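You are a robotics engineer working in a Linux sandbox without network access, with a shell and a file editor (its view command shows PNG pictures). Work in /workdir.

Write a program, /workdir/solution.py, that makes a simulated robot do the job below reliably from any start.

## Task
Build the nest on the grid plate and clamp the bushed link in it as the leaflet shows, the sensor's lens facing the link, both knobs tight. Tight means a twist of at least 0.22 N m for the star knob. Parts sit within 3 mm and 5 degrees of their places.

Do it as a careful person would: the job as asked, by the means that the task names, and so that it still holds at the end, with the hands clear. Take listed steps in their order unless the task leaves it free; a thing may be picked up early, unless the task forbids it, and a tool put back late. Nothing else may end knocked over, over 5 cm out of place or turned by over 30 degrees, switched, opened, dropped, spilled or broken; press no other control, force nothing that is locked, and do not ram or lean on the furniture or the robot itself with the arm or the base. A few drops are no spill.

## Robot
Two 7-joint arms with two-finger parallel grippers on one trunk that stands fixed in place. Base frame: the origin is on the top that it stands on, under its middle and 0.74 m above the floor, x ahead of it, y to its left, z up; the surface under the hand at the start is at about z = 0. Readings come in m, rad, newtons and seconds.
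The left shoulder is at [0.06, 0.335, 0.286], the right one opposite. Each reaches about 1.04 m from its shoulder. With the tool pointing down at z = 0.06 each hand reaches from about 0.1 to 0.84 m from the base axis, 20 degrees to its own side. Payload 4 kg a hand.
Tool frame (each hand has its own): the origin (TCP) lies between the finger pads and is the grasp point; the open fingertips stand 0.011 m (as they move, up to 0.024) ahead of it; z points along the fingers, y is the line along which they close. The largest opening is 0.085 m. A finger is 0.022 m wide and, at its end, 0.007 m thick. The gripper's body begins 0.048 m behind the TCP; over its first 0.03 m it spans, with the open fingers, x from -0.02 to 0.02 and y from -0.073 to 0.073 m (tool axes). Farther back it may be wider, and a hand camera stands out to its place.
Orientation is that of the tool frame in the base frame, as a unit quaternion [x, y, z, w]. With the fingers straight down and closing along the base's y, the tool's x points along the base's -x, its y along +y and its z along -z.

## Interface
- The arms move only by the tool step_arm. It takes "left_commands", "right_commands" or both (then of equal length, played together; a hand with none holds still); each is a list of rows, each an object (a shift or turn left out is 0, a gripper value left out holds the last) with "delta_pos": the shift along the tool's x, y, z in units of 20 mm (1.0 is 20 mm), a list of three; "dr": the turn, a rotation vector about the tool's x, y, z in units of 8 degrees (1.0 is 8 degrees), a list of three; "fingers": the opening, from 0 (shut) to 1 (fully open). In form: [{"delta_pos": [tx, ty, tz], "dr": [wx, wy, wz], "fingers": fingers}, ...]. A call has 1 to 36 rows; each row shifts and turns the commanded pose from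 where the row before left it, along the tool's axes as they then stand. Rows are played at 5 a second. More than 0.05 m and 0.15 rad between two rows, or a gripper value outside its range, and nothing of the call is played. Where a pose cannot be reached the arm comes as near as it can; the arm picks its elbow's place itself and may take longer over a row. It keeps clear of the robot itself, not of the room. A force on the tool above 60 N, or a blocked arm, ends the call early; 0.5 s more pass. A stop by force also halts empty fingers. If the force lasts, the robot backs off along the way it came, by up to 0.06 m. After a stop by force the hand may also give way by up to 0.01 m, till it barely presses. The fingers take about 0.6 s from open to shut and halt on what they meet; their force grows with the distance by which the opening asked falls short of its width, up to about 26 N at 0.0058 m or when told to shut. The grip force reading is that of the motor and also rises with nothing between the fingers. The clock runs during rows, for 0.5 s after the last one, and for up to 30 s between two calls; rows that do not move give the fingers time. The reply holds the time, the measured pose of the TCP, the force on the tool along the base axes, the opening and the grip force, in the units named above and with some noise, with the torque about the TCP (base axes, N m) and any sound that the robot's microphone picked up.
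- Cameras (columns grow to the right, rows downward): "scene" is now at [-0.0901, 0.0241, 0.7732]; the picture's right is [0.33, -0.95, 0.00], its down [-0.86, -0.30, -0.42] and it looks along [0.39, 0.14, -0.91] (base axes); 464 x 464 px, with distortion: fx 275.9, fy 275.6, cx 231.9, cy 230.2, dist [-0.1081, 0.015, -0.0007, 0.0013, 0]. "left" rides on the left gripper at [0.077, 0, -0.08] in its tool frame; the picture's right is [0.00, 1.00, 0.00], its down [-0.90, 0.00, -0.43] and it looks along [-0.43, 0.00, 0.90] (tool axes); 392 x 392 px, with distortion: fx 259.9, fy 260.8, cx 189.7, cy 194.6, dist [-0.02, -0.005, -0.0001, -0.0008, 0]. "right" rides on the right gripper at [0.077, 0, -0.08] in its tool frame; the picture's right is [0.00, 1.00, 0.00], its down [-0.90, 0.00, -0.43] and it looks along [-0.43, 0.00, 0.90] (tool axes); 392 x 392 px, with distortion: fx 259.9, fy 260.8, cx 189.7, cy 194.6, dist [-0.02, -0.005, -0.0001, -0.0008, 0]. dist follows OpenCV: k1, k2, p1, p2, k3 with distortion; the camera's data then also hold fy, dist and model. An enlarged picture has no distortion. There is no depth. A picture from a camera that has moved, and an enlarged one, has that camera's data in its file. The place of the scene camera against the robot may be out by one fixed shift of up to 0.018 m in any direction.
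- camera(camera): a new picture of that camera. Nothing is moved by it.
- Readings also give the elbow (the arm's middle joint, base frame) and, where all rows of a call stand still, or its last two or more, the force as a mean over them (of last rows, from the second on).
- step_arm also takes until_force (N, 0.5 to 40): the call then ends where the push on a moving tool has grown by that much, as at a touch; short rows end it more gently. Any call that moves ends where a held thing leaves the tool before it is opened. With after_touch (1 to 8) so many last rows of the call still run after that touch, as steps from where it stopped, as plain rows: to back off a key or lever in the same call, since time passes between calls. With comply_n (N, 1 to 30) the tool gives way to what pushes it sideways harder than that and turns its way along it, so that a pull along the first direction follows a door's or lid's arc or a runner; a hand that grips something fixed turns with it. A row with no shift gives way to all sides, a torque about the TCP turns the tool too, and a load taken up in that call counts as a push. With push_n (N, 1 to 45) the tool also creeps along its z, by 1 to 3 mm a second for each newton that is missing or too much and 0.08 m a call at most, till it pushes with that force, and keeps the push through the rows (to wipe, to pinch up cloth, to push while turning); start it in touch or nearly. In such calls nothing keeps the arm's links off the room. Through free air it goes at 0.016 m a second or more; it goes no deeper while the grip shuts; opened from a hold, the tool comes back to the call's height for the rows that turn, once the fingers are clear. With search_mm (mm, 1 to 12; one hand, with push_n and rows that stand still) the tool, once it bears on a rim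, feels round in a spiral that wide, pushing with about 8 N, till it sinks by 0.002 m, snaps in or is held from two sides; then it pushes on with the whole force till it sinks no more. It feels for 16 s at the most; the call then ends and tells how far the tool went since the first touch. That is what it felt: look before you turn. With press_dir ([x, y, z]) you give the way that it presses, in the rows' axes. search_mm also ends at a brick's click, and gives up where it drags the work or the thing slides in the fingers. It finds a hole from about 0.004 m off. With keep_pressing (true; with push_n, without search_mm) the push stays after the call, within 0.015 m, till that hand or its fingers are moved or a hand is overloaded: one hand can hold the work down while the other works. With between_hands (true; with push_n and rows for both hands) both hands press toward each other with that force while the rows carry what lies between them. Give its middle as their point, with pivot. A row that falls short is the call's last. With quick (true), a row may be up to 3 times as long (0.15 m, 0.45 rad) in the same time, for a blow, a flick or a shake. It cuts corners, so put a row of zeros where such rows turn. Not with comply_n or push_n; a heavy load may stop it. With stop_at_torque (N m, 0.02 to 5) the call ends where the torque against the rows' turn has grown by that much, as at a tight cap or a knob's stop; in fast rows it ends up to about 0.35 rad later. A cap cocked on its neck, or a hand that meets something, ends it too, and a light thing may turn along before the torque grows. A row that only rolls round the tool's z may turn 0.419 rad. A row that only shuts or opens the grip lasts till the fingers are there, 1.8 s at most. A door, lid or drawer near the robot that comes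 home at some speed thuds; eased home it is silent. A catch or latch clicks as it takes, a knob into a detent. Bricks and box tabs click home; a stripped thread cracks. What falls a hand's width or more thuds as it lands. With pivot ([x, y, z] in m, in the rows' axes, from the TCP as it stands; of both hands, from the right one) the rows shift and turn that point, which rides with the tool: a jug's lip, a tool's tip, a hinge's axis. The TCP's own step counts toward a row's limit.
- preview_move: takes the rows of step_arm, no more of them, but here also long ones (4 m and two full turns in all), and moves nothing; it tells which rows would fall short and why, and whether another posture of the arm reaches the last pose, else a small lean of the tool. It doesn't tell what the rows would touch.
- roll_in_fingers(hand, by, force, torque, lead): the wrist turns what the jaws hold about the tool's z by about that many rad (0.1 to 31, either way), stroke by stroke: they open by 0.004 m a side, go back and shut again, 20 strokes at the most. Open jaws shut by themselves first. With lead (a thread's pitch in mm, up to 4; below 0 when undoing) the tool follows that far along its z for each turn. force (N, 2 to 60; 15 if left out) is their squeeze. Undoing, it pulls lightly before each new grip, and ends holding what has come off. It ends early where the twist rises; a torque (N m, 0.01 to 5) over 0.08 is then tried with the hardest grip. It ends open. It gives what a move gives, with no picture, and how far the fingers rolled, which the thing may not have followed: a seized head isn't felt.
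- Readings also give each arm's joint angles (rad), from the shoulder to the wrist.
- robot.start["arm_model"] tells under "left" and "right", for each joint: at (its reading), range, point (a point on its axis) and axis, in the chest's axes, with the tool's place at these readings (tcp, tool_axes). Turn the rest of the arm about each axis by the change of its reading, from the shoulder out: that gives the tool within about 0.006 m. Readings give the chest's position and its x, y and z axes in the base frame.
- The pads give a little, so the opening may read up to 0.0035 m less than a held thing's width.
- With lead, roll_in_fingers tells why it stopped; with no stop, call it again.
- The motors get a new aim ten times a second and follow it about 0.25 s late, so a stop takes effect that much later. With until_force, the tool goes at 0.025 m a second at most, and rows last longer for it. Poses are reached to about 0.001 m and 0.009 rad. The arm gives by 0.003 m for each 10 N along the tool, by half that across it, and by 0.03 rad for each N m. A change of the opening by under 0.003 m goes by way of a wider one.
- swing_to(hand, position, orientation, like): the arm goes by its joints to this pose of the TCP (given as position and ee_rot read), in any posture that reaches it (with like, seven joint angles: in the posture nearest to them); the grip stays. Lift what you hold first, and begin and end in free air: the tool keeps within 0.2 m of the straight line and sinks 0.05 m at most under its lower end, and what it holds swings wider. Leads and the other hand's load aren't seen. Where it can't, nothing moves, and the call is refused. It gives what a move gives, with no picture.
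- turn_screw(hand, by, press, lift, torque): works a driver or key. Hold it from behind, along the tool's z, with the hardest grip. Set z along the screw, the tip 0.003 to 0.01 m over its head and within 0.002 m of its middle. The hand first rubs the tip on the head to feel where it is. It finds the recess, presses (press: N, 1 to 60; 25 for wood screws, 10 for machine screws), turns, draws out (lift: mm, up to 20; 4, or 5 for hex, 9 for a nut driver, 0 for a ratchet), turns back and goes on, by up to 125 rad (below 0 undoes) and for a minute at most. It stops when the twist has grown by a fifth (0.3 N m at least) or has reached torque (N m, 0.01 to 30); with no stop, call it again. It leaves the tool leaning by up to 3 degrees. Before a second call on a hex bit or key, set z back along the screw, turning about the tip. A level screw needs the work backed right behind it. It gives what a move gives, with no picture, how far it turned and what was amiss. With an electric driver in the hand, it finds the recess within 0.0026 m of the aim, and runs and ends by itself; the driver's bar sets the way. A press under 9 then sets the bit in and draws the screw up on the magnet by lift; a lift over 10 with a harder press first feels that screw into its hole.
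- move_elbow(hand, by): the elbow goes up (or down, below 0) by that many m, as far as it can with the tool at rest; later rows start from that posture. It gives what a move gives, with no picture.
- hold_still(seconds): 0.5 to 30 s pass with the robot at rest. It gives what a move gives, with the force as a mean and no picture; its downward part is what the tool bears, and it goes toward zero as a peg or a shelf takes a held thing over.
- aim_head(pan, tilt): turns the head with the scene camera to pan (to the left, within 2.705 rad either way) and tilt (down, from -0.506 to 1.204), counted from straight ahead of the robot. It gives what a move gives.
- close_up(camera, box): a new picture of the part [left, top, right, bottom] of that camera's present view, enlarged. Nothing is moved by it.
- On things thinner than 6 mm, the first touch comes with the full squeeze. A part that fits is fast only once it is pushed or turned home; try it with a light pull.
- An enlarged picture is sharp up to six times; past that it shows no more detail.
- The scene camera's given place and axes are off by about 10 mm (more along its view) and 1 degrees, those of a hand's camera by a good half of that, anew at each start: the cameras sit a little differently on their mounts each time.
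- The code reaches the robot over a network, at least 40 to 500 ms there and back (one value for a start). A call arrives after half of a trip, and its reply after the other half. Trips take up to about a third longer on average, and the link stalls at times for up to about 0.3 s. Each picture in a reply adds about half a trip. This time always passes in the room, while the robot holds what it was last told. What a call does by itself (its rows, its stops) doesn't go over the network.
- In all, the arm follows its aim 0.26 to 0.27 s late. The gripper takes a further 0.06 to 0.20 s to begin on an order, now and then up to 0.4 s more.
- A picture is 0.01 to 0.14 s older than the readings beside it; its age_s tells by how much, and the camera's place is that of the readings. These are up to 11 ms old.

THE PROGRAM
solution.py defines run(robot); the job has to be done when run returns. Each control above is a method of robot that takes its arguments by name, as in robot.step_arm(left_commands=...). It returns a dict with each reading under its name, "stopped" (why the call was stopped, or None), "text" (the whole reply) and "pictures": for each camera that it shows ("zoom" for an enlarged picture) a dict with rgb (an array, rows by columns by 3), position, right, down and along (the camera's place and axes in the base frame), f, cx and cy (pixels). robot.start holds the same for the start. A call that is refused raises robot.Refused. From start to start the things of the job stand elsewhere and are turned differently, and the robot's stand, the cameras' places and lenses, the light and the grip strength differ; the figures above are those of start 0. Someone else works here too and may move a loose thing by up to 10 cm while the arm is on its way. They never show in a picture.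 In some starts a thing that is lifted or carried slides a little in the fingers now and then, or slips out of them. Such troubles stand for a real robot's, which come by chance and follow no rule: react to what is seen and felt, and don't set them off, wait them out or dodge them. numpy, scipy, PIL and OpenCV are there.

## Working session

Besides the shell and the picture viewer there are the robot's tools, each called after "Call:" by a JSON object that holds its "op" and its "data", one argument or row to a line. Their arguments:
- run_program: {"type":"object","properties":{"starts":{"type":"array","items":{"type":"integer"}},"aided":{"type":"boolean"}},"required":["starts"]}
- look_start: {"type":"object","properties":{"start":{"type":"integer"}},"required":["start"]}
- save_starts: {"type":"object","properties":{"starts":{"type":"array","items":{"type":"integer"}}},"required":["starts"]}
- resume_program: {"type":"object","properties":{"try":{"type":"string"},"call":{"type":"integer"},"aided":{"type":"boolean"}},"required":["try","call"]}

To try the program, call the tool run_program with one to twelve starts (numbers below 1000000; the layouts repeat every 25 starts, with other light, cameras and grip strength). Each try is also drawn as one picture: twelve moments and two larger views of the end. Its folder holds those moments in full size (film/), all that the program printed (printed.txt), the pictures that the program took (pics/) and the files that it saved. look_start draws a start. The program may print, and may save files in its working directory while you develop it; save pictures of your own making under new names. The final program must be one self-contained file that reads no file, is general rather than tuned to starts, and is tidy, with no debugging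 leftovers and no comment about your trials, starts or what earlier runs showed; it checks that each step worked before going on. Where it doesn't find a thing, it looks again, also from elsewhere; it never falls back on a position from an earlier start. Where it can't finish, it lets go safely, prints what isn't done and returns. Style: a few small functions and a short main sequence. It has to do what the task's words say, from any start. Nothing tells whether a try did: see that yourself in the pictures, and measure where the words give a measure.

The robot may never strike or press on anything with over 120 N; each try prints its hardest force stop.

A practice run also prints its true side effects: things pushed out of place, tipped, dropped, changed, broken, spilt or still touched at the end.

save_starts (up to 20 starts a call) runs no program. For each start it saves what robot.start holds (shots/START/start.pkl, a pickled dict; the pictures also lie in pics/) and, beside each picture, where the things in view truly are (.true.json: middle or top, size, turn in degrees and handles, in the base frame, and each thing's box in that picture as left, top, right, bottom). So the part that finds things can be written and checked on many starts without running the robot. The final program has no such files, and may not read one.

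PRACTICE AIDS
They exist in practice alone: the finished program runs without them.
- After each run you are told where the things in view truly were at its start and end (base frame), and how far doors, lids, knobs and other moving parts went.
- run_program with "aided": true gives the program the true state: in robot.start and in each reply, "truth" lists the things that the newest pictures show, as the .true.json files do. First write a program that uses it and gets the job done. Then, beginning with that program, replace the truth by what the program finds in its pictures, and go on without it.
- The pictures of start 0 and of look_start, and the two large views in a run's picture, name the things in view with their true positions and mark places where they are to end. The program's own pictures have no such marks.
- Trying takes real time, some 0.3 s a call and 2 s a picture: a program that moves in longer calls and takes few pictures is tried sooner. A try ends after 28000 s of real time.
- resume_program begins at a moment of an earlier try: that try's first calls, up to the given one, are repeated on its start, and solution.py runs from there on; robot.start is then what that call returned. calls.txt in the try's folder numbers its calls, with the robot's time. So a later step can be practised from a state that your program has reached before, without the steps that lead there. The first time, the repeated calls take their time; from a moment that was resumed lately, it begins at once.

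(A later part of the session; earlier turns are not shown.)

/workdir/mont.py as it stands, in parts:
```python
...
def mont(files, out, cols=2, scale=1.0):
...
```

```bash
cd /workdir && cat src/20_view.py src/30_arm.py
```

```text
# ---------------------------------------------------------------- pictures

class View:
    """A picture with its camera; mount is the correction of the camera's given pose."""

    def __init__(self, picture, mount=None):
        self.rgb = picture["rgb"].astype(np.float32)
        self.tone = np.sqrt(self.rgb + 8)
        self.given = shift(*picture["position"])
        axes = np.stack([picture[name] for name in ("right", "down", "along")], 1)
        self.given[:3, :3] = Rotation.from_matrix(axes).as_matrix()
        self.pose = self.given if mount is None else self.given @ mount
        self.focal = np.array([picture["f"], picture.get("fy", picture["f"])])
        self.centre = np.array([picture["cx"], picture["cy"]]) - 0.5
        self.dist = np.array(picture.get("dist", np.zeros(5)), float)
        self.blockers = []

    @property
    def eye(self):
        return self.pose[:3, 3]

    def project(self, points, pose=None):
        seen = local(self.pose if pose is None else pose, points)
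        x, y = np.moveaxis(np.clip(seen[..., :2] / np.maximum(seen[..., 2:], 1e-3), -1.6, 1.6), -1, 0)
        k1, k2, p1, p2, k3 = self.dist
        r2 = x * x + y * y
        gain = 1 + r2 * (k1 + r2 * (k2 + r2 * k3))
        bent = np.stack([x * gain + 2 * p1 * x * y + p2 * (r2 + 2 * x * x),
                         y * gain + p1 * (r2 + 2 * y * y) + 2 * p2 * x * y], -1)
        return bent * self.focal + self.centre

    def scale(self, point):
        """Pixels per metre at a point."""
        return self.focal[0] / max(local(self.pose, point)[2], 0.02)

    def inside(self, pixels, margin=2):
        return ((pixels >= margin) & (pixels < len(self.rgb) - 1 - margin)).all(-1)

    def sees(self, points):
        seen = self.inside(self.project(points))
        for shape, pose in self.blockers:
            if seen.any():
                seen[seen] = ~shape.hides(local(pose, points[seen]), local(pose, self.eye), -MM)
        return seen

    def steps_across(self, pixels, normals, reach):
        """Offsets along the normals, and how strongly the colour changes at each."""
        offsets = np.arange(-np.ceil(reach) - 1, np.ceil(reach) + 1.1, 0.5)
        lines = pixels[:, None] + offsets[:, None] * normals[:, None]
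        along = normals[:, None, ::-1] * (1, -1)
        tones = sum(sample(self.tone, lines + k * along) for k in (-1.5, 0, 1.5)) / 3
        return offsets[2:-2], np.linalg.norm(tones[:, 4:] - tones[:, :-4], axis=-1)


def sample(image, pixels):
    """The image's values at pixel places of any array shape."""
    flat = pixels.reshape(-1, 2).astype(np.float32)
    padded = np.resize(flat, (len(flat) // 1024 + 1, 1024, 2))
    values = cv2.remap(image, padded, None, cv2.INTER_LINEAR, borderMode=cv2.BORDER_REPLICATE)
    return values.reshape(-1, *image.shape[2:])[:len(flat)].reshape(pixels.shape[:-1] + image.shape[2:])


# ---------------------------------------------------------------- fitting outlines

EDGE = 0.6      # the step of tone that counts as a clear edge


def seen_outline(view, shape, pose):
    """The outline's points in the shape's frame, their pixels and their normals."""
    edges = shape.outline(local(pose, view.eye))
    edges = edges[view.sees(place(pose, edges[:, :3]))]
    pixels = view.project(place(pose, edges[:, :3]))
    along = unit(view.project(place(pose, edges[:, :3] + 1e-4 * edges[:, 3:])) - pixels)
    return edges[:, :3], pixels, along[:, ::-1] * (1, -1)


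def match_edges(view, shape, pose, reach):
    """For each outline point: the point, its normal, where its edge lies along that, a weight."""
    points, pixels, normals = seen_outline(view, shape, pose)
    if not len(points):
        return points, normals, np.zeros(0), np.zeros(0)
    reach = max(reach * view.scale(place(pose, shape.middle)), 1.5)
    offsets, steps = view.steps_across(pixels, normals, reach + 1)
    left, mid, right = steps[:, :-2], steps[:, 1:-1], steps[:, 2:]
    merit = (mid >= left) * (mid > right) * mid / (mid + 2 * EDGE) * np.exp(-(offsets[1:-1] / reach) ** 2)
    rows, best = np.arange(len(points)), merit.argmax(1)
    left, mid, right = left[rows, best], mid[rows, best], right[rows, best]
    offset = offsets[1:-1][best] + 0.25 * np.clip((right - left) / (2 * mid - left - right + 1e-6), -1, 1)
    weight = (merit[rows, best] > 0) * mid ** 2 / (mid ** 2 + EDGE ** 2)
    return points, normals, np.sum(pixels * normals, 1) + offset, weight


def adjust(shape, views, poses_of, spreads, reaches):
    """Finds the numbers for which the shape's outline lies on the edges in all the views.

    poses_of(numbers) gives the shape's pose and the cameras' poses; spreads tell how far each
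    number may stray from zero. Returns the numbers and the share of the outline that is met.
    """
    spreads = np.array(spreads, float)
    scaled, free = np.zeros(len(spreads)), np.flatnonzero(spreads)
    for reach in reaches:
        pose, cameras = poses_of(scaled * spreads)
        for view, camera in zip(views, cameras):
            view.pose = camera
        matches = [match_edges(view, shape, pose, reach) for view in views]
        weights = np.concatenate([match[3] for match in matches])
        if len(weights) < 12:
            return scaled * spreads, 0.0
        noise = np.concatenate([np.full(len(match[3]), max(0.4 * reach * view.scale(pose[:3, 3]), 0.6))
                                for view, match in zip(views, matches)])

        def misses(numbers):
            pose, cameras = poses_of(numbers * spreads)
            return np.concatenate([np.sum(view.project(place(pose, points), camera) * normals, 1) - goal
                                   for view, camera, (points, normals, goal, _) in zip(views, cameras, matches)]) / noise

        miss = misses(scaled)
        slopes = np.stack([misses(scaled + 1e-3 * np.eye(len(scaled))[i]) - miss for i in free], 1) / 1e-3
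        step = np.zeros(len(free))
        for _ in range(5):
            trust = 0.25 * weights / (1 + (miss + slopes @ step) ** 2)
            step = -np.linalg.solve(slopes.T @ (slopes * trust[:, None]) + np.eye(len(free)),
                                    slopes.T @ (trust * miss) + scaled[free])
        scaled[free] += step
    return scaled * spreads, float(np.mean(weights * np.exp(-(miss + slopes @ step) ** 2 / 4)))


COARSE = np.array([4, 3, 2, 1.4, 1, 0.7, 0.5, 0.5]) * MM
FINE = COARSE[3:]


def fit(shape, pose, views, spreads, reaches=COARSE, axes=None):
    """Fits a pose. Spreads (m, rad) hold along the base's or the given axes, about the middle."""
    pivot = shift(*place(pose, shape.middle))
    if axes is not None:
        pivot[:3, :3] = axes[:3, :3]
    rest, cameras = inverse(pivot) @ pose, [view.pose for view in views]
    moved = lambda numbers: pivot @ nudge(numbers) @ rest
    numbers, share = adjust(shape, views, lambda numbers: (moved(numbers), cameras), spreads, reaches)
    return moved(numbers), share


# ---------------------------------------------------------------- the gripper's bulk

FULL_OPENING = 85 * MM
DOWN = turn("y", 180)
CAMERA = shift(0.077, 0, -0.08) @ turn("y", -25.46) @ turn("z", 90)


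def tip_ahead(opening):
    """How far the fingertips stand ahead of the TCP."""
    return np.sqrt(0.0575 ** 2 - (opening / 2 - 0.0055) ** 2) - 0.0328


def gripper_balls(opening):
    """Balls in the tool frame that cover the fingers, the linkage, the camera and the wrist."""
    face, tip = opening / 2 / MM, tip_ahead(opening) / MM
    skin = [(0, 0), (4, 0), (7.5, 0), (7.5, 4), (14, 7), (14, 14), (14, 22), (14, 30), (14, 38),
            (0, 6), (0, 14), (0, 25), (0, 38), (7, 12), (7, 25)]
    half = [(x, face + y, tip - z, 0) for y, z in skin for x in (-11, -5.5, 0, 5.5, 11)]
    for t in np.linspace(0, 1, 5):
        half += [(x, (face + 9) * (1 - t) + 13 * t, (tip - 44) * (1 - t) - 77 * t, 8) for x in (-13, 0, 13)]
        half += [(x, (face + 26) * (1 - t) + 64 * t, (tip - 51) * (1 - t) - 80 * t, 9) for x in (-6, 6)]
    half += [(0, face + 18, tip - 46, 9), (0, 14, -67, 21), (0, 26, -88, 23), (62, 30, -160, 28)]
    body = [(82, 0, -97, 27), (55, 0, -110, 20), (-38, 0, -95, 25), (-38, 0, -115, 25), (62, 0, -160, 28)]
    body += [(0, 0, z, 43) for z in (-125, -155)] + [(0, 0, z, 52) for z in (-195, -235, -275, -310)]
    return np.array(half + [(x, -y, z, r) for x, y, z, r in half] + body) * MM


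def finger_shape(opening):
    """What hides things from the hand's own camera."""
    face, tip = opening / 2 / MM, tip_ahead(opening) / MM
    half = [(-11, 11, face + 0.5, face + 8, tip - 38, tip + 1), (-9, 9, face + 7, face + 15, tip - 40, tip - 5),
            (-20, 20, face + 3, face + 18, tip - 75, tip - 38), (-12, 12, face + 10, 76, -90, tip - 42)]
    return Shape((), half + [(a, b, -d, -c, e, f) for a, b, c, d, e, f in half] + [(-20, 20, -42, 42, -100, -48)])


def load_balls(thing, grip):
    """A held thing's bulk in the tool frame, given its pose in that frame."""
    points = place(grip, thing.shape.edges[::3, :3])
    return np.c_[points, np.zeros(len(points))]


# ---------------------------------------------------------------- an arm's geometry

class Linkage:
    """Forward and inverse kinematics of one arm, for many postures at once."""

    def __init__(self, start, side):
        model = start["arm_model"][side]
        chest = shift(*start["chest position"])
        chest[:3, :3] = np.array(start["chest axes"]).T
        self.points = place(chest, np.array(model["point"]))
        self.axes = unit(np.array(model["axis"]) @ chest[:3, :3].T)
        self.rest = np.array(model["at"])
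        self.low, self.high = np.array(model["range"]).T + np.array([[0.06], [-0.06]])
        tool = shift(*model["tcp"])
        tool[:3, :3] = Rotation.from_matrix(np.array(model["tool_axes"]).T).as_matrix()
        self.tool = chest @ tool

    def chain(self, joints):
        """Tool poses, joint points and joint axes."""
        poses = np.tile(np.eye(4), (len(joints), 1, 1))
        points, axes = np.zeros((2, len(joints), 7, 3))
        for i in range(7):
            axes[:, i] = poses[:, :3, :3] @ self.axes[i]
            points[:, i] = poses[:, :3, :3] @ self.points[i] + poses[:, :3, 3]
            step = Rotation.from_rotvec(np.outer(joints[:, i] - self.rest[i], self.axes[i])).as_matrix()
            poses[:, :3, :3] = poses[:, :3, :3] @ step
            poses[:, :3, 3] = points[:, i] - poses[:, :3, :3] @ self.points[i]
        return poses @ self.tool, points, axes

    def elbow_up(self, goals):
        """Rough postures with the elbow high, facing the goals."""
        wrists = goals[:, :3, 3] - 0.31 * goals[:, :3, 2] - self.points[1]
        joints = np.tile([0, 0.5, 0, 1.6, 0, 1.0, 0], (len(goals), 1))
        joints[:, 0] = self.axes[0, 2] * np.arctan2(wrists[:, 1], wrists[:, 0])
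        poses, _, axes = self.chain(joints)
        x, wanted = poses[:, :3, 0], goals[:, :3, 0]
        joints[:, 6] = np.arctan2(np.sum(np.cross(x, wanted) * axes[:, 6], 1), np.sum(x * wanted, 1))
        return joints

    def solve(self, goals, near=None):
        """Postures for the tool poses, and which of them get there."""
        goals = np.reshape(goals, (-1, 4, 4))
        joints = self.elbow_up(goals) if near is None else np.broadcast_to(near, (len(goals), 7)).copy()
        for round_ in range(26):
            poses, points, axes = self.chain(joints)
            twist = Rotation.from_matrix(goals[:, :3, :3] @ poses[:, :3, :3].transpose(0, 2, 1)).as_rotvec()
            miss = np.c_[goals[:, :3, 3] - poses[:, :3, 3], 0.3 * twist]
            slopes = np.concatenate([np.cross(axes, poses[:, None, :3, 3] - points), 0.3 * axes], -1)
            relax = -joints * (0, 0, 0.4, 0, 0.15, 0, 0) * (near is None and round_ < 16)
            rest = miss - np.einsum("kji,kj->ki", slopes, relax)
            pull = np.linalg.solve(slopes.transpose(0, 2, 1) @ slopes + 4e-4 * np.eye(6), rest[..., None])
            step = (slopes @ pull)[..., 0] + relax
            joints = joints + step / np.maximum(np.abs(step).max(1, keepdims=True) / 0.4, 1)
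            joints[:, :6] = np.clip(joints[:, :6], self.low[:6], self.high[:6])
        if near is None:
            joints[:, 6] = (joints[:, 6] + np.pi) % (2 * np.pi) - np.pi
        return joints, (np.linalg.norm(miss, axis=1) < 1.5 * MM) & (np.abs(joints[:, 6]) < 2.85)

    def limb_balls(self, joints):
        """Balls along the upper arm and the forearm."""
        points = self.chain(joints)[1]
        t = np.linspace(0, 1, 8)[:, None]
        middles = np.concatenate([points[:, i, None] * (1 - t) + points[:, i + 2, None] * t for i in (1, 3)], 1)
        return np.concatenate([middles, np.full(middles.shape[:2] + (1,), 0.058)], -1)


def strain(joints):
    """How awkward postures are: near a joint's end, near a straight joint, or twisted."""
    over = lambda values, limit, width: np.maximum(values - limit, 0) / width
    return (over(np.abs(joints[:, 6]), 1.9, 0.5) ** 2 + over(joints[:, 3], 2.3, 0.12) ** 2
            + over(-joints[:, 3], -0.8, 0.3) ** 2 + over(-joints[:, 5], -0.5, 0.2) ** 2
            + over(joints[:, 5], 1.8, 0.12) ** 2 + over(np.abs(joints[:, 4]), 0.8, 0.5) ** 2
            + over(np.abs(joints[:, 0]), 2.5, 0.3) ** 2)


def between(a, b, count):
    """Poses on the straight way from a to b, b included."""
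    spin = twist_of(inverse(a) @ b)[3:]
    poses = np.array([a @ nudge([0, 0, 0, *(spin * t)]) for t in np.arange(1, count + 1) / count])
    poses[:, :3, 3] = np.linspace(a[:3, 3], b[:3, 3], count + 1)[1:]
    return poses


def paced(poses):
    """Resamples a dense way into rows that start and end softly."""
    steps = np.array([twist_of(inverse(a) @ b) for a, b in zip(poses, poses[1:])])
    effort = np.maximum(np.linalg.norm(steps[:, :3], axis=1) / 0.045, np.linalg.norm(steps[:, 3:], axis=1) / 0.14)
    along = np.r_[0, np.cumsum(effort + 1e-6)]
    count = int(np.ceil(along[-1])) + 2
    shares = np.minimum(np.minimum(np.arange(1, count + 1), np.arange(count, 0, -1)) / 3, 1)
    marks = np.interp(np.cumsum(shares) / shares.sum() * along[-1], along, np.arange(len(poses)))
    index = np.minimum(marks.astype(int), len(steps) - 1)
    return [poses[i] @ nudge(steps[i] * (mark - i)) for i, mark in zip(index, marks)]


# ---------------------------------------------------------------- an arm's moves and looks

class Arm:
    def __init__(self, cell, side):
        self.cell, self.side = cell, side
        self.linkage = Linkage(cell.robot.start, side)
        self.mount = np.eye(4)
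        self.load = None        # the held thing
        self.grip = None        # its pose in the tool frame
        self.parked = False

    def reading(self, name):
        return np.array(self.cell.readings[f"{self.side}_{name}"])

    @property
    def pose(self):
        pose = shift(*self.reading("position"))
        pose[:3, :3] = Rotation.from_quat(self.reading("ee_rot")).as_matrix()
        return pose

    @property
    def opening(self):
        return float(np.clip(self.reading("opening"), 0, FULL_OPENING))

    @property
    def other(self):
        return next(arm for arm in self.cell.arms if arm is not self)

    def balls(self):
        balls = gripper_balls(self.opening)
        return balls if self.load is None else np.vstack([balls, load_balls(self.load, self.grip)])

    def bulk(self, joints, balls=None):
        """Balls that cover the arm, its hand and its load in each of the postures."""
        hand = carried(self.balls() if balls is None else balls, self.linkage.chain(joints)[0])
        return np.concatenate([self.linkage.limb_balls(joints), hand], 1)

    def room(self, joints, balls=None, beside_other=True):
        """The gap that the arm keeps in each posture from the room, the things and the robot."""
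        bulk = self.bulk(joints, balls)
        things = [thing for thing in self.cell.obstacles() if thing is not self.load]
        gaps = np.minimum(clearance(bulk[:, 16:], things), clearance(bulk[:, 3:16], things))
        large = bulk[:, bulk[0, :, 3] > 8.5 * MM]
        pairs = [(bulk[:, :5], large[:, 16:])]
        if beside_other:
            other = self.other.bulk(self.other.reading("joint angles")[None])
            pairs.append((other[:, other[0, :, 3] > 8.5 * MM] + (0, 0, 0, 0.02), large))
        for a, b in pairs:
            spans = np.linalg.norm(a[:, :, None, :3] - b[:, None, :, :3], axis=-1)
            gaps = np.minimum(gaps, (spans - a[:, :, None, 3] - b[:, None, :, 3]).min((1, 2)))
        return gaps

    def play(self, poses, opening=None, rests=0, **options):
        """Leads the tool through the poses, a row each. Returns why it stopped early, if it did."""
        rows, last = [], self.pose
        for pose in list(poses) + [None] * rests:
            step = np.zeros(6) if pose is None else twist_of(inverse(last) @ pose)
            rows.append({"delta_pos": (step[:3] / 0.02).tolist(), "dr": (step[3:] / np.radians(8)).tolist()})
            last = last if pose is None else pose
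        if opening is not None:
            rows[0]["fingers"] = float(np.clip(opening / FULL_OPENING, 0, 1))
        self.parked = False
        for first in range(0, len(rows), 36):
            reply = self.cell.call("step_arm", **{f"{self.side}_commands": rows[first:first + 36]}, **options)
            if reply["stopped"]:
                return reply["stopped"]
        return None

    def glide(self, goal, step=0.02, **options):
        """Moves on a straight line."""
        way = twist_of(inverse(self.pose) @ goal)
        count = int(max(np.linalg.norm(way[:3]) / step, np.linalg.norm(way[3:]) / 0.1)) + 1
        return self.play(between(self.pose, goal, count), **options)

    def off(self, goal):
        """How far the tool is from a pose, with its turn counted at a finger's length."""
        miss = twist_of(inverse(self.pose) @ goal)
        return max(np.linalg.norm(miss[:3]), 0.07 * np.linalg.norm(miss[3:]))

    def routes(self, joints):
        """Ways to a posture as lists of postures, the shortest first."""
        here = self.linkage.solve(self.pose, self.reading("joint angles"))[0][0]
        ends = np.array([here, joints])
        yield ends
        for height in (0.13, 0.18, 0.24, 0.32):
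            poses = self.linkage.chain(ends)[0]
            poses[:, 2, 3] = np.maximum(poses[:, 2, 3], height)
            lifted = self.linkage.solve(poses, ends)[0]
            yield np.array([here, *lifted, joints])
            for shoulder, elbow in ((0.1, 1.9), (-0.15, 2.0)):
                tucked = lifted.copy()
                tucked[:, 1:6] = shoulder, 0, elbow, 0, np.pi - shoulder - elbow
                yield np.array([here, lifted[0], tucked.mean(0), lifted[1], joints])
                yield np.array([here, lifted[0], *tucked, lifted[1], joints])

    def route(self, joints):
        """The tool's way to a posture, clear of everything; None if there is none."""
        best, best_gap = None, 0.3
        for stops in self.routes(joints):
            dense = np.vstack([np.linspace(a, b, int(np.abs(b - a).max() / 0.04) + 2)
                               for a, b in zip(stops, stops[1:])])
            poses, gaps = self.linkage.chain(dense)[0], self.room(dense)
            wanted = 0.025
            for end in (0, -1):
                away = np.linalg.norm(poses[:, :3, 3] - poses[end, :3, 3], axis=1)
                wanted = np.minimum(wanted, gaps[end] - 2 * MM + 0.25 * away)
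            gap = 1 + np.min(gaps - wanted) / 0.025
            if gap >= 1:
                return poses
            if gap > best_gap and gaps.min() > min(gaps[0], 2 * MM) - MM:
                best, best_gap = poses, gap
        return best

    def travel(self, goal, joints=None, opening=None):
        """Goes to a pose by a free way and comes to rest there."""
        if joints is None:
            joints = self.linkage.solve(goal)[0][0]
        for _ in range(3):
            way = self.route(joints)
            if way is None:
                break
            stopped = self.play(paced(np.array([self.pose, *way[1:-1], goal])), opening, rests=2)
            twisted = np.abs(self.reading("joint angles") - joints).max() > 0.9
            if self.off(goal) < 4 * MM and not stopped:
                if twisted:
                    self.cell.call("move_elbow", hand=self.side, by=0.3)
                return
            note(f"{self.side} arm fell short by {self.off(goal) / MM:.0f} mm: {stopped}")
            self.cell.call("move_elbow", hand=self.side, by=0.3)
        raise Trouble(f"the {self.side} arm found no way to {np.round(goal[:3, 3], 3)}")

    def park(self):
        """Draws the arm back to its own side, clear of the work."""
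        if self.parked:
            return
        side = np.sign(self.linkage.points[0, 1])
        joints = np.array([[self.linkage.axes[0, 2] * side * np.radians(azimuth), 0, 0, 2.0, 0, 1.14, 0]
                           for azimuth in (75, 95, 115, 135, 55)])
        joints[:, 6] = np.clip(self.reading("joint angles")[6], -1.5, 1.5)
        best = joints[np.argmax(np.minimum(self.room(joints), 0.06))]
        self.travel(self.linkage.chain(best[None])[0][0], best)
        self.parked = True

    def look(self, at=None, reach=None):
        """A picture from the hand's camera, enlarged to the given reach round a point."""
        lens = View(self.cell.robot.start["pictures"][self.side])
        lens.pose = self.pose @ CAMERA @ self.mount
        view = View(self.cell.picture(self.side, lens, at, reach))
        view.tool = view.given @ inverse(CAMERA)
        view.tool[:3, 3] = self.reading("position")
        view.given = view.tool @ CAMERA
        view.pose = view.given @ self.mount
        view.blockers = [(finger_shape(self.opening), view.tool)]
        return view
```

```bash
cd /workdir && cat src/40_cell.py src/50_room.py src/55_calib.py dev/rec.py dev/x2.py dev/load.py
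```

```text
# ---------------------------------------------------------------- the work cell

def note(text):
    print(text, flush=True)


class Cell:
    """The robot and what is known of its surroundings."""

    def __init__(self, robot):
        self.robot = robot
        self.readings = dict(robot.start)
        self.arms = [Arm(self, side) for side in ("left", "right")]
        self.scene_mount = np.eye(4)
        self.plate = None
        self.parts = []
        self.fixtures = [Thing("slab", turn("y", 90)), Thing("pole", shift(z=0.1) @ turn("y", -16)),
                         Thing("mast", turn("z", np.degrees(self.readings["head pan, tilt"][0])))]
        self.fixtures += [Thing("shoulder", shift(*arm.linkage.points[0, :2])) for arm in self.arms]

    def call(self, name, **arguments):
        reply = getattr(self.robot, name)(**arguments)
        self.readings.update(reply)
        return reply

    def obstacles(self):
        return self.fixtures + self.parts

    def picture(self, camera, lens, at=None, reach=None):
        if at is None:
            return self.call("camera", camera=camera)["pictures"][camera]
        size = len(lens.rgb)
        half = np.clip(reach * lens.scale(at), size / 12, size / 2)
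        u, v = np.clip(lens.project(np.array(at)), half, size - half)
        box = [float(edge) for edge in (u - half, v - half, u + half, v + half)]
        return self.call("close_up", camera=camera, box=box)["pictures"]["zoom"]

    def look(self, at=None, reach=None):
        """A picture from the scene camera, enlarged to the given reach round a point."""
        lens = View(self.robot.start["pictures"]["scene"], self.scene_mount)
        return View(self.picture("scene", lens, at, reach), self.scene_mount)


# ---------------------------------------------------------------- finding the fixed things

def level_grid(middle, half, step, z):
    """A square of points at one height; the first index runs along x."""
    ticks = np.arange(-half, half + step / 2, step)
    x, y = np.meshgrid(middle[0] + ticks, middle[1] + ticks, indexing="ij")
    return np.stack([x, y, np.full(x.shape, z)], -1)


def find_plate(view, middle, half, yaws):
    """The plate's rough pose from the pattern of dark holes, and how clear that pattern is."""
    step = 2.5 * MM
    points = level_grid(middle, half + 0.14, step, PLATE_TOP)
    grey = np.log(sample(view.rgb, view.project(points)).mean(-1) + 10)
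    around = np.min([np.roll(ndimage.gaussian_filter(grey, 1.2), (round(7 * np.cos(a)), round(7 * np.sin(a))), (0, 1))
                     for a in np.arange(8) * np.pi / 4], 0)
    dark = np.clip(around - ndimage.gaussian_filter(grey, 1.2), 0, 0.4) * view.inside(view.project(points))
    dark = ndimage.gaussian_filter(ndimage.maximum_filter(dark, 2), 0.7) / 0.4
    rim, best = int(0.14 / step), (0, None)
    for yaw in yaws:
        offsets = np.round(place(turn("z", yaw), np.c_[HOLES, np.zeros(len(HOLES))] * MM) / step).astype(int)
        score = sum(dark[rim + i:i - rim, rim + j:j - rim] for i, j, _ in offsets) / len(HOLES)
        i, j = np.unravel_index(score.argmax(), score.shape)
        if score[i, j] > best[0]:
            best = score[i, j], shift(*points[rim + i, rim + j]) @ turn("z", yaw)
    return best[1], best[0]


def edge_strength(view, pixels, normals, blur):
    """How strongly the picture changes across the normals, from 0 to 1, at a scale in pixels."""
    tone = cv2.GaussianBlur(view.tone, (0, 0), max(0.5 * blur, 0.3))
    gap = max(blur, 1) * normals
    steps = np.linalg.norm(sample(tone, pixels + gap) - sample(tone, pixels - gap), axis=-1)
    return steps / (steps + 1.5 * EDGE) * view.inside(pixels)


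def scan(shape, poses, views, half, step, count=80):
    """Slides each pose about on the level; returns the best place of each and its merit."""
    slides = level_grid((0, 0), half, step, 0).reshape(-1, 3)
    found = []
    for pose in poses:
        merit, total = np.zeros(len(slides)), 0
        for view in views:
            points, _, normals = seen_outline(view, shape, pose)
            keep = slice(None, None, len(points) // count + 1)
            pixels = view.project(place(pose, points[keep]) + slides[:, None])
            merit += edge_strength(view, pixels, normals[keep], 0.7 * step * view.scale(pose[:3, 3])).sum(1)
            total += len(points[keep])
        found.append((merit.max() / (total + 5), shift(*slides[merit.argmax()]) @ pose))
    return sorted(found, key=lambda pair: -pair[0])


def level(spread, yaw_spread):
    """Spreads for a thing that stands on a known level."""
    return [spread, spread, 0, 0, 0, yaw_spread]


def find_leaflet(view, plate):
    """The leaflet leans behind the plate, facing it; its pose is that of its lower edge."""
    foot = plate @ shift(0.22, 0, -PLATE_TOP)
    poses = [foot @ turn("z", yaw) @ turn("y", LEAFLET_LEAN) for yaw in range(-8, 9, 2)]
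    pose = scan(SHAPES["leaflet"], poses, [view], 0.13, 5 * MM)[0][1]
    return fit(SHAPES["leaflet"], pose, [view], level(0.01, 0.03), 2 * COARSE)


def find_room(cell):
    """Finds the plate, the leaflet and the wall behind it, roughly, with the scene camera."""
    view = View(cell.robot.start["pictures"]["scene"])
    pose, clarity = find_plate(view, (0.3, 0.1), 0.4, range(-90, 90, 2))
    if clarity < 0.35:
        raise Trouble("the grid plate is not in sight")
    cell.plate = Thing("plate", fit(SHAPES["plate"], pose, [view], level(0.005, 0.03), 1.5 * COARSE)[0])
    leaflet, share = find_leaflet(view, cell.plate.pose)
    wall = cell.plate.pose @ shift(local(cell.plate.pose, leaflet[:3, 3])[0] + LEAFLET_DEPTH)
    cell.fixtures += [cell.plate, Thing("leaflet", leaflet), Thing("slab", wall)]
    return clarity, share


# ---------------------------------------------------------------- calibration on the plate

def viewpoints(arm, target, yaws, tilts, distances, aside=0.0):
    """Tool poses that aim the camera at the target, with (yaw, tilt, distance) of each.

    At yaw 0 the camera is on the side away from the shoulder; at tilt 25 it looks straight down.
    """
    outward = np.degrees(np.arctan2(*(target - arm.linkage.points[0])[1::-1]))
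    choices = np.array([(yaw, tilt, distance) for yaw in yaws for tilt in tilts for distance in distances])
    poses = []
    for yaw, tilt, distance in choices:
        pose = turn("z", outward + 180 + yaw) @ DOWN @ turn("y", tilt)
        pose[:3, 3] = target - place(pose @ CAMERA, np.array([aside, -0.08 * distance, distance]))
        poses.append(pose)
    return np.array(poses), choices


def take_viewpoint(arm, poses, costs):
    """Goes to the cheapest of the poses that the arm can take with ease and room."""
    joints, reached = arm.linkage.solve(poses)
    costs = costs + strain(joints) + 0.3 * np.abs(joints - arm.reading("joint angles")).max(1)
    order = [i for i in np.argsort(costs) if reached[i]][:80]
    if order:
        for i in np.array(order)[arm.room(joints[order]) > 0.02][:3]:
            try:
                arm.travel(poses[i], joints[i])
                return True
            except Trouble as trouble:
                note(f"{trouble}; trying another viewpoint")
    return False


def fit_mount(views, mount, plate, plate_spreads, reaches):
    """Fits the camera's mount and the plate's pose to the holes in all the views."""
    def poses_of(numbers):
        return plate @ nudge(numbers[6:]), [view.given @ mount @ nudge(numbers[:6]) for view in views]

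    numbers, share = adjust(SHAPES["plate"], views, poses_of, [0.012] * 3 + [0.015] * 3 + plate_spreads, reaches)
    pose, cameras = poses_of(numbers)
    for view, camera in zip(views, cameras):
        view.pose = camera
    return mount @ nudge(numbers[:6]), pose, share


CALIBRATION_VIEWS = [(-100, 20, 0.34, 0), (-105, -12, 0.22, 0.06), (0, 40, 0.25, -0.08), (0, 10, 0.2, 0.08),
                     (105, 0, 0.2, -0.06), (100, 30, 0.27, 0.08)]


def calibrate(arm, spread):
    """Looks at the plate from several sides to learn how the hand's camera sits."""
    cell, views = arm.cell, []
    arm.other.park()
    plate = cell.plate.pose
    sense = 1 if arm.reading("joint angles")[6] * arm.linkage.tool[2, 2] * arm.linkage.axes[6, 2] > 0 else -1
    for yaw, tilt, distance, aside in CALIBRATION_VIEWS:
        poses, choices = viewpoints(arm, plate[:3, 3], sense * yaw + np.arange(-60, 61, 15),
                                    tilt + np.arange(-30, 31, 10), [distance, distance + 0.05], aside)
        if not take_viewpoint(arm, poses, np.sum(((choices - (sense * yaw, tilt, distance)) / (20, 10, 0.05)) ** 2, 1)):
            continue
        view = arm.look()
        rough, clarity = find_plate(view, plate[:2, 3], 0.06, heading(plate) + np.arange(-4, 5))
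        if clarity < 0.4:
            continue
        seen = fit(SHAPES["plate"], rough, [view], [0.005, 0.005, 0.012, 0.015, 0.015, 0.03], np.r_[6 * MM, 5 * MM, COARSE])[0]
        views.append((view, seen))
        plate = seen if len(views) == 1 else plate
    if len(views) < 4:
        raise Trouble(f"the {arm.side} camera did not see the plate well")
    return solve_mount(arm, views, spread)


def solve_mount(arm, sightings, spread):
    """Finds the mount for which all sightings tell of one plate, then refines it on the edges."""
    cell = arm.cell
    holes = np.c_[GRID, np.zeros(len(GRID))] * MM
    spreads = np.array([0.012] * 3 + [0.015] * 3 + [spread, spread, 2 * MM, 1e-5, 1e-5, 2 * spread])

    def misses(numbers):
        mount, plate = nudge(numbers[:6]), cell.plate.pose @ nudge(numbers[6:])
        return np.concatenate([numbers / spreads] + [
            (view.project(place(plate, holes), view.given @ mount) - view.project(place(seen, holes))).ravel()
            for view, seen in sightings])

    numbers = least_squares(misses, np.zeros(12), loss="soft_l1", x_scale=spreads).x
    arm.mount, cell.plate.pose, share = fit_mount(
        [view for view, _ in sightings], nudge(numbers[:6]), cell.plate.pose @ nudge(numbers[6:]),
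        [spread, spread, MM, 0, 0, 2 * spread], FINE)
    if share < 0.55:
        raise Trouble(f"the {arm.side} camera could not be calibrated")
    return share


# ---- dev only
import pickle as _pk, time as _tm
np.set_printoptions(suppress=True,linewidth=200,precision=3)
LOG=[]; TRUTH={}
def _keep(cam,v,cell):
    v.cam=cam
    LOG.append(dict(cam=cam,tag=TAG[0],pic=LASTPIC[0],given=v.given.copy(),pose=v.pose.copy(),tool=getattr(v,'tool',None),t=cell.readings['t'],
        rd={k:x for k,x in cell.readings.items() if k not in('pictures','arm_model','text')},
        things=[(t.kind,t.pose.copy(),t.placed) for t in cell.obstacles()],
        grips={a.side:(a.load.kind,a.grip.copy()) for a in cell.arms if a.load is not None}))
    return v
TAG=['']; LASTPIC=[None]
_pic=Cell.picture
def _p(self,*a,**k):
    LASTPIC[0]=_pic(self,*a,**k); return LASTPIC[0]
Cell.picture=_p
_al=Arm.look
Arm.look=lambda self,*a,**k:_keep(self.side,_al(self,*a,**k),self.cell)
_cl=Cell.look
Cell.look=lambda self,*a,**k:_keep('scene',_cl(self,*a,**k),self)
_tr=Arm.travel
def _travel(self,goal,joints=None,*a,**k):
    t=self.cell.readings['t']; _tr(self,goal,joints,*a,**k)
    print('  travel',self.side,goal[:3,3],'off %.1f'%(self.off(goal)*1000),'dt %.1f'%(self.cell.readings['t']-t),self.reading('joint angles'),'' if joints is None else 'dq %.2f'%np.abs(joints-self.reading('joint angles')).max())
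Arm.travel=_travel
def save(cell,**k):
    _pk.dump(dict(log=LOG,mounts={a.side:a.mount for a in cell.arms},scene=cell.scene_mount,plate=cell.plate.pose,start=cell.robot.start,**k),open('log.pkl','wb'))
def run(robot):
    cell=Cell(robot); t0=_tm.time()
    try:
        find_room(cell)
        L,R=cell.arms
        TAG[0]='cal'
        print(calibrate(R,0.03),twist_of(R.mount)*1000,cell.plate.pose[:3,3]*1000,heading(cell.plate.pose))
        P=cell.plate.pose.copy()
        print(calibrate(L,0.03),twist_of(L.mount)*1000,cell.plate.pose[:3,3]*1000,heading(cell.plate.pose))
        TAG[0]='survey'
        for X,Y in((.2,.33),(-.1,.45),(-.25,.33)):
            t=place(P,np.array([X,Y,-.02]))
            poses,ch=viewpoints(L,t,range(-120,121,30),(5,15,25),(.36,))
            if take_viewpoint(L,poses,((ch[:,1]-20)/10)**2): L.look()
        L.park()
        TAG[0]='scene'
        cell.look(); cell.look(P[:3,3],.18)
        for X in(-.22,0,.24):
            for Y in(-.42,-.14,.14,.42): cell.look(place(P,np.array([X,Y,-.02])),.2)
        TAG[0]='leaflet'; cell.look(place(cell.fixtures[-2].pose,np.array([0,-.1,.09])),.12)
    finally:
        save(cell); print('real',_tm.time()-t0,_tm.strftime('%H:%M:%S'))
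import glob,pickle,sys,json,time
sys.path.insert(0,'/workdir')
from mont import mont
for f in sorted(glob.glob('/workdir/src/[0-8]*.py')): exec(compile(open(f).read(),f,'exec'))
np.set_printoptions(suppress=True,linewidth=170,precision=3)
class Fake:
    def __init__(s,n): s.start=pickle.load(open(f'/workdir/shots/{n}/start.pkl','rb'))
def draw(v,items,k=2,im=None):
    if im is None: im=cv2.resize(v.rgb[...,::-1].astype(np.uint8),None,fx=k,fy=k,interpolation=cv2.INTER_CUBIC)
    for shape,pose in items:
        _,px,_=seen_outline(v,shape,pose)
        for u in px: cv2.circle(im,tuple(np.round((u+.5)*k-.5).astype(int)),1 if k>1.5 else 0,(255,0,255),-1)
    return im
```

```bash
cd /workdir && cat lay.py && python3 lay.py | head -60 && cat mont.py && python3 -c "
import pickle
d=pickle.load(open('runs/006_start7/log.pkl','rb'))
print(d.keys())
for e in d['log']: print(e['cam'],e['tag'],e['t'],e['pic']['rgb'].shape, 'truth' in e['rd'])
print(d['start'].keys())
print(d['start']['truth'][:3] if 'truth' in d['start'] else None)
"
```

```text
import json,glob,collections
for s in range(20):
    th={}
    for c in ('scene','left','right'):
        for t in json.load(open(f'shots/{s}/pics/000_{c}.true.json'))['things']:
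            th[(t['name'],tuple(t['centre']))]=t
    d=collections.defaultdict(list)
    for (n,c),t in sorted(th.items()): d[n].append(f"({c[0]:.3f},{c[1]:.3f},{c[2]:.3f}|{t['yaw']:.0f})")
    print(s,'; '.join(f"{n.split()[-1]} {''.join(v)}" for n,v in d.items()))
0 link (0.185,-0.186,0.017|-103); board (0.325,0.495,0.011|-90); strap (0.315,-0.244,0.006|13)(0.541,-0.169,0.006|42); post (0.355,0.356,0.027|-50)(0.482,0.148,0.027|15); leaflet (0.619,0.175,0.133|-93); pin (0.561,0.433,0.030|92); bush (0.325,0.672,0.018|-85); sensor (0.612,0.585,0.030|-53); pad (0.247,0.390,0.019|144); knob (0.183,0.156,0.011|83)(0.416,-0.264,0.011|-97); washer (0.467,0.457,0.011|-107)(0.484,0.515,0.011|-107); stand (0.476,0.486,0.006|-107)
1 link (0.177,-0.151,0.017|60); strap (0.358,-0.079,0.006|-4)(0.448,-0.064,0.006|-49); post (0.168,0.188,0.027|-56)(0.484,0.382,0.027|-78); leaflet (0.622,0.161,0.133|-89); pin (0.471,0.303,0.030|52)(0.572,0.485,0.030|-151); bush (0.189,0.241,0.018|-12); sensor (0.490,0.181,0.030|119); pad (0.151,0.358,0.019|40)(0.498,0.483,0.019|-109); knob (0.352,-0.228,0.011|163)(0.466,-0.218,0.011|13); washer (0.416,0.409,0.011|-97)(0.424,0.469,0.011|-97)
2 link (0.299,-0.186,0.017|-101); strap (0.156,-0.124,0.006|-22)(0.401,-0.059,0.006|0); post (0.116,0.274,0.027|-90)(0.156,0.362,0.027|10); pin (0.450,0.522,0.030|-169)(0.515,0.426,0.030|65); bush (0.428,0.308,0.018|49); sensor (0.422,0.235,0.030|112); pad (0.264,0.307,0.019|-45)(0.401,0.584,0.019|8)(0.463,0.395,0.019|142); knob (0.131,0.154,0.011|-34)(0.406,-0.176,0.011|49); washer (0.390,0.469,0.011|-96)(0.397,0.529,0.011|-96)
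3 link (0.191,-0.027,0.017|-72); board (0.325,0.495,0.011|-90); strap (0.379,-0.104,0.006|-176)(0.596,-0.145,0.006|-72); post (0.475,0.666,0.027|45); pin (0.355,0.653,0.012|4)(0.512,0.522,0.030|-46); bush (0.463,0.173,0.018|-148); pad (0.385,0.371,0.019|-156)(0.403,0.641,0.019|-32)(0.455,0.397,0.019|150); knob (0.438,-0.097,0.011|-120)(0.450,-0.206,0.011|121); washer (0.456,0.472,0.011|-94)(0.460,0.532,0.011|-94); stand (0.458,0.502,0.006|-94)
4 link (0.112,-0.027,0.017|-87); board (0.275,0.495,0.011|-90); strap (0.332,-0.101,0.006|145)(0.394,-0.259,0.006|163); post (0.198,0.665,0.027|-158)(0.420,0.272,0.027|-62); leaflet (0.570,0.174,0.133|-90); pin (0.463,0.673,0.030|48); bush (0.057,0.574,0.018|30); sensor (0.388,0.645,0.030|52); pad (0.404,0.377,0.019|-53)(0.560,0.511,0.019|-23); knob (0.243,-0.203,0.011|-163)(0.505,-0.114,0.011|-14); washer (0.386,0.532,0.011|-73)(0.404,0.475,0.011|-73)
5 link (0.233,-0.262,0.017|89); strap (0.311,-0.138,0.006|2)(0.417,0.257,0.006|-1); post (0.370,0.613,0.027|103)(0.436,0.414,0.027|-100); leaflet (0.564,0.150,0.133|-90); pin (0.297,0.580,0.030|-172); bush (0.111,0.199,0.018|-84); sensor (0.190,0.347,0.030|-79); pad (0.419,0.577,0.019|-169)(0.504,0.447,0.019|-82); knob (0.358,-0.296,0.011|172)(0.484,-0.162,0.011|123); washer (0.372,0.424,0.011|-81)(0.381,0.365,0.011|-81); stand (0.376,0.395,0.006|-81)
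6 link (0.175,-0.093,0.017|-71); board (0.325,0.495,0.011|-90); strap (0.299,-0.066,0.006|-165)(0.490,-0.122,0.006|20); post (0.400,0.424,0.027|-94)(0.426,0.529,0.013|-92); pin (0.442,0.385,0.030|-4); bush (0.509,0.561,0.018|100); sensor (0.114,0.269,0.030|9); pad (0.248,0.374,0.019|-131)(0.471,0.629,0.019|-141)(0.520,0.445,0.019|-73); knob (0.323,-0.244,0.011|-14)(0.392,-0.261,0.011|-13); washer (0.435,0.505,0.011|-90)(0.435,0.565,0.011|-90)
7 link (0.099,-0.126,0.017|171); strap (0.296,-0.093,0.006|-131)(0.364,-0.293,0.006|-121); post (0.411,0.199,0.027|-11)(0.431,0.431,0.027|26); leaflet (0.562,0.196,0.133|-89); pin (0.423,0.483,0.012|82)(0.427,0.361,0.030|-73); sensor (0.273,0.318,0.016|68); pad (0.169,0.374,0.019|99)(0.485,0.463,0.019|-65)(0.560,0.487,0.019|48); knob (0.264,-0.207,0.011|-102)(0.429,-0.058,0.011|-82); washer (0.385,0.455,0.011|-90)(0.385,0.515,0.011|-90)
8 link (0.141,-0.046,0.017|-95); strap (0.265,-0.086,0.006|-2)(0.423,-0.104,0.006|162); post (0.472,0.346,0.027|-8)(0.544,0.467,0.027|157); pin (0.598,0.614,0.030|156); bush (0.456,0.631,0.018|48); sensor (0.324,0.364,0.022|27); pad (0.142,0.328,0.019|-4)(0.168,0.248,0.019|49)(0.193,0.330,0.019|155); knob (0.318,-0.268,0.011|22)(0.627,-0.170,0.011|-112); washer (0.446,0.493,0.011|-121)(0.476,0.545,0.011|-121); stand (0.461,0.519,0.006|-121)
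9 link (0.249,-0.191,0.017|-112); strap (0.378,-0.060,0.006|-14)(0.536,-0.094,0.006|-105); post (0.161,0.298,0.027|-178)(0.214,0.298,0.027|-137); pin (0.245,0.655,0.030|6)(0.583,0.575,0.030|84); bush (0.457,0.355,0.018|-80); sensor (0.448,0.418,0.030|74); pad (0.182,0.394,0.019|67)(0.225,0.495,0.019|-125)(0.361,0.661,0.019|34); knob (0.253,-0.028,0.011|71)(0.459,0.185,0.011|-13); washer (0.431,0.543,0.011|-77)(0.444,0.485,0.011|-77)
10 link (0.248,-0.144,0.017|-89); board (0.325,0.495,0.011|-90); strap (0.129,0.166,0.006|21)(0.460,-0.019,0.006|174); post (0.414,0.417,0.027|112); pin (0.216,0.434,0.012|-86)(0.347,0.356,0.030|-10); bush (0.271,0.685,0.018|-132); sensor (0.447,0.293,0.030|95); pad (0.456,0.354,0.019|21)(0.474,0.410,0.019|131); knob (0.353,-0.304,0.011|-53)(0.522,-0.142,0.011|-49); washer (0.482,0.536,0.011|-99)(0.491,0.595,0.011|-99); stand (0.486,0.566,0.006|-99)
11 link (0.184,-0.113,0.017|-75); strap (0.305,-0.049,0.006|-173)(0.368,-0.309,0.006|49); post (0.187,0.241,0.027|-84)(0.207,0.365,0.027|35); pin (0.435,0.625,0.030|141)(0.520,0.543,0.030|-136); bush (0.501,0.642,0.018|161); pad (0.156,0.322,0.019|68)(0.158,0.194,0.019|46)(0.252,0.643,0.019|-70); knob (0.353,-0.171,0.011|52)(0.475,0.046,0.011|-63); washer (0.446,0.532,0.011|-78)(0.459,0.473,0.011|-78); stand (0.452,0.502,0.006|-78)
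12 link (0.180,-0.076,0.017|-71); strap (0.304,-0.209,0.006|-169)(0.311,-0.021,0.006|3); post (0.236,0.752,0.027|169)(0.289,0.689,0.027|2); pin (0.426,0.431,0.030|-121)(0.433,0.521,0.030|-162); bush (0.367,0.723,0.018|80); sensor (0.422,0.299,0.030|111); pad (0.405,0.352,0.019|120)(0.509,0.537,0.019|93)(0.603,0.533,0.019|167); knob (0.403,0.029,0.011|-64)(0.447,-0.127,0.011|49); washer (0.431,0.638,0.011|-73)(0.448,0.581,0.011|-73)
13 link (-0.116,0.105,0.017|37); strap (0.097,-0.037,0.006|-34)(0.171,-0.134,0.006|31); post (0.303,0.480,0.027|149)(0.348,0.532,0.027|-52); pin (0.423,0.282,0.030|-8)(0.481,0.258,0.030|-143); bush (0.271,0.410,0.018|40); sensor (0.423,0.154,0.030|177); pad (0.443,0.213,0.019|101)(0.588,0.527,0.019|-39)(0.617,0.463,0.019|-131); knob (-0.021,-0.108,0.011|-48)(0.251,-0.197,0.011|-35); washer (0.584,0.308,0.011|-163)(0.641,0.325,0.011|-163)
14 link (0.218,-0.061,0.017|96); strap (0.390,-0.036,0.006|-154)(0.561,-0.067,0.006|-42); post (0.210,0.690,0.027|-100)(0.651,0.509,0.027|166); pin (0.145,0.340,0.030|160)(0.273,0.649,0.030|-94); bush (0.182,0.143,0.018|-68); sensor (0.425,0.380,0.030|16); pad (0.350,0.666,0.019|168)(0.469,0.283,0.019|28)(0.511,0.599,0.019|-51); knob (0.335,-0.216,0.011|61)(0.418,-0.198,0.011|-164); washer (0.423,0.545,0.011|-86)(0.427,0.485,0.011|-86)
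15 link (0.342,-0.335,0.017|14); strap (0.091,-0.186,0.006|59)(0.292,-0.177,0.006|24); post (0.388,0.569,0.027|-172)(0.420,0.169,0.027|-121); pin (0.004,0.399,0.030|-12)(0.451,0.324,0.030|177); bush (0.300,0.602,0.018|93); sensor (0.478,0.400,0.030|-2); pad (0.155,0.311,0.019|-19)(0.246,0.319,0.014|8)(0.423,0.243,0.019|133); knob (0.121,0.155,0.011|134)(0.425,-0.160,0.011|-128); washer (0.370,0.501,0.011|-83)(0.377,0.441,0.011|-83)
16 link (0.172,-0.088,0.017|-110); board (0.275,0.545,0.011|-90); strap (0.311,-0.040,0.006|-25)(0.500,-0.023,0.006|-112); post (0.408,0.457,0.027|55); leaflet (0.575,0.289,0.133|-90); pin (0.530,0.663,0.030|122); bush (0.595,0.569,0.018|76); sensor (0.085,0.227,0.030|147); pad (0.152,0.289,0.019|-130)(0.434,0.336,0.019|137); knob (0.428,-0.210,0.011|94)(0.533,-0.146,0.011|134); washer (0.381,0.553,0.011|-113)(0.405,0.608,0.011|-113); stand (0.393,0.580,0.006|-113)
17 link (0.190,-0.024,0.017|101); board (0.325,0.545,0.011|-90); strap (0.307,-0.023,0.006|22)(0.465,-0.235,0.006|-65); post (0.478,0.329,0.027|-95)(0.486,0.378,0.027|44); pin (0.427,0.594,0.017|-70); bush (0.481,0.475,0.018|-10); sensor (0.426,0.462,0.030|-162); pad (0.150,0.223,0.019|-110)(0.236,0.485,0.019|-130)(0.505,0.531,0.019|40); knob (0.340,-0.153,0.011|-168)(0.392,0.017,0.011|163); washer (0.451,0.594,0.011|-80)(0.454,0.534,0.011|-85)
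18 link (0.218,-0.143,0.017|84); strap (0.365,-0.107,0.006|37)(0.436,-0.248,0.006|-22); post (0.346,0.504,0.027|150)(0.366,0.579,0.027|-120); pin (0.127,0.274,0.030|-114)(0.447,0.382,0.030|-104); bush (0.462,0.485,0.018|-110); sensor (0.537,0.392,0.030|-88); pad (0.173,0.302,0.019|58)(0.258,0.638,0.019|130)(0.379,0.382,0.019|58); knob (0.275,-0.306,0.011|163)(0.537,-0.134,0.011|-73); washer (0.387,0.494,0.011|-88)(0.388,0.434,0.011|-88)
19 link (0.225,-0.058,0.017|-72); board (0.325,0.495,0.011|-90); strap (0.376,-0.112,0.006|161)(0.472,0.014,0.006|25); leaflet (0.626,0.161,0.133|-90); pin (0.163,0.169,0.030|-36)(0.521,0.419,0.030|173); bush (0.443,0.657,0.018|-49); sensor (0.572,0.417,0.030|-73); pad (0.198,0.252,0.019|-107)(0.304,0.356,0.019|21)(0.564,0.588,0.019|-129); knob (0.494,-0.084,0.011|-3)(0.545,-0.225,0.011|-65); washer (0.467,0.445,0.011|-89)(0.468,0.385,0.011|-89)
import sys, cv2, numpy as np
def mont(files, out, cols=2, scale=1.0):
    ims=[cv2.imread(f) if isinstance(f,str) else f for f in files]
    ims=[cv2.resize(i,None,fx=scale,fy=scale,interpolation=cv2.INTER_CUBIC if scale>1 else cv2.INTER_AREA) for i in ims]
    h=max(i.shape[0] for i in ims); w=max(i.shape[1] for i in ims)
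    rows=(len(ims)+cols-1)//cols
    M=np.zeros((rows*h,cols*w,3),np.uint8)
    for k,i in enumerate(ims):
        M[k//cols*h:k//cols*h+i.shape[0],k%cols*w:k%cols*w+i.shape[1]]=i
    cv2.imwrite(out,M)
if __name__=="__main__":
    mont(sys.argv[4:],sys.argv[1],int(sys.argv[2]),float(sys.argv[3]))
dict_keys(['log', 'mounts', 'scene', 'plate', 'start'])
right cal 7.7 (392, 392, 3) True
right cal 11.1 (392, 392, 3) True
right cal 16.2 (392, 392, 3) True
right cal 19.8 (392, 392, 3) True
right cal 27.7 (392, 392, 3) True
right cal 31.0 (392, 392, 3) True
left cal 47.9 (392, 392, 3) True
left cal 51.6 (392, 392, 3) True
left cal 56.0 (392, 392, 3) True
left cal 62.1 (392, 392, 3) True
left cal 68.4 (392, 392, 3) True
left cal 74.2 (392, 392, 3) True
left survey 79.2 (392, 392, 3) True
left survey 83.3 (392, 392, 3) True
left survey 87.2 (392, 392, 3) True
scene scene 90.2 (464, 464, 3) True
scene scene 90.2 (464, 464, 3) True
scene scene 90.2 (464, 464, 3) True
scene scene 90.2 (464, 464, 3) True
scene scene 90.2 (464, 464, 3) True
scene scene 90.2 (464, 464, 3) True
scene scene 90.2 (464, 464, 3) True
scene scene 90.2 (464, 464, 3) True
scene scene 90.2 (464, 464, 3) True
scene scene 90.2 (464, 464, 3) True
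scene scene 90.2 (464, 464, 3) True
scene scene 90.2 (464, 464, 3) True
scene scene 90.2 (464, 464, 3) True
scene scene 90.2 (464, 464, 3) True
scene leaflet 90.2 (464, 464, 3) True
dict_keys(['stopped', 'text', 't', 'left_position', 'left_ee_rot', 'left_force', 'left_torque', 'left_opening', 'left_finger_force', 'left_joint angles', 'left_elbow', 'right_position', 'right_ee_rot', 'right_force', 'right_torque', 'right_opening', 'right_finger_force', 'right_joint angles', 'right_elbow', 'chest position', 'chest axes', 'head pan, tilt', 'truth', 'pictures', 'arm_model'])
[{'name': 'rest pad', 'centre': [0.56, 0.487, 0.019], 'size': [0.024, 0.024, 0.038], 'yaw': 48.0, 'tilt': 0, 'foot_top_z': [0.0, 0.038]}, {'name': 'rest pad', 'centre': [0.169, 0.374, 0.019], 'size': [0.024, 0.024, 0.038], 'yaw': 99.0, 'tilt': 0, 'foot_top_z': [0.0, 0.038]}, {'name': 'rest pad', 'centre': [0.485, 0.463, 0.019], 'size': [0.024, 0.024, 0.038], 'yaw': -65.0, 'tilt': 0, 'foot_top_z': [0.0, 0.038]}]
```

```bash
cd /workdir && python3 - <<'E'
exec(open('dev/load.py').read())
for s in (7,8):
    d=pickle.load(open(f'runs/006_start{s}/log.pkl','rb'))
    ims=[e['pic']['rgb'][...,::-1].copy() for e in d['log'] if e['tag'] in('scene','leaflet')]
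    mont(ims,f'v/sc{s}.png',4,1.0)
    ims=[e['pic']['rgb'][...,::-1].copy() for e in d['log'] if e['tag'] in('survey',)]
    mont(ims,f'v/su{s}.png',3,1.5)
E
```

```text
(no output)
```

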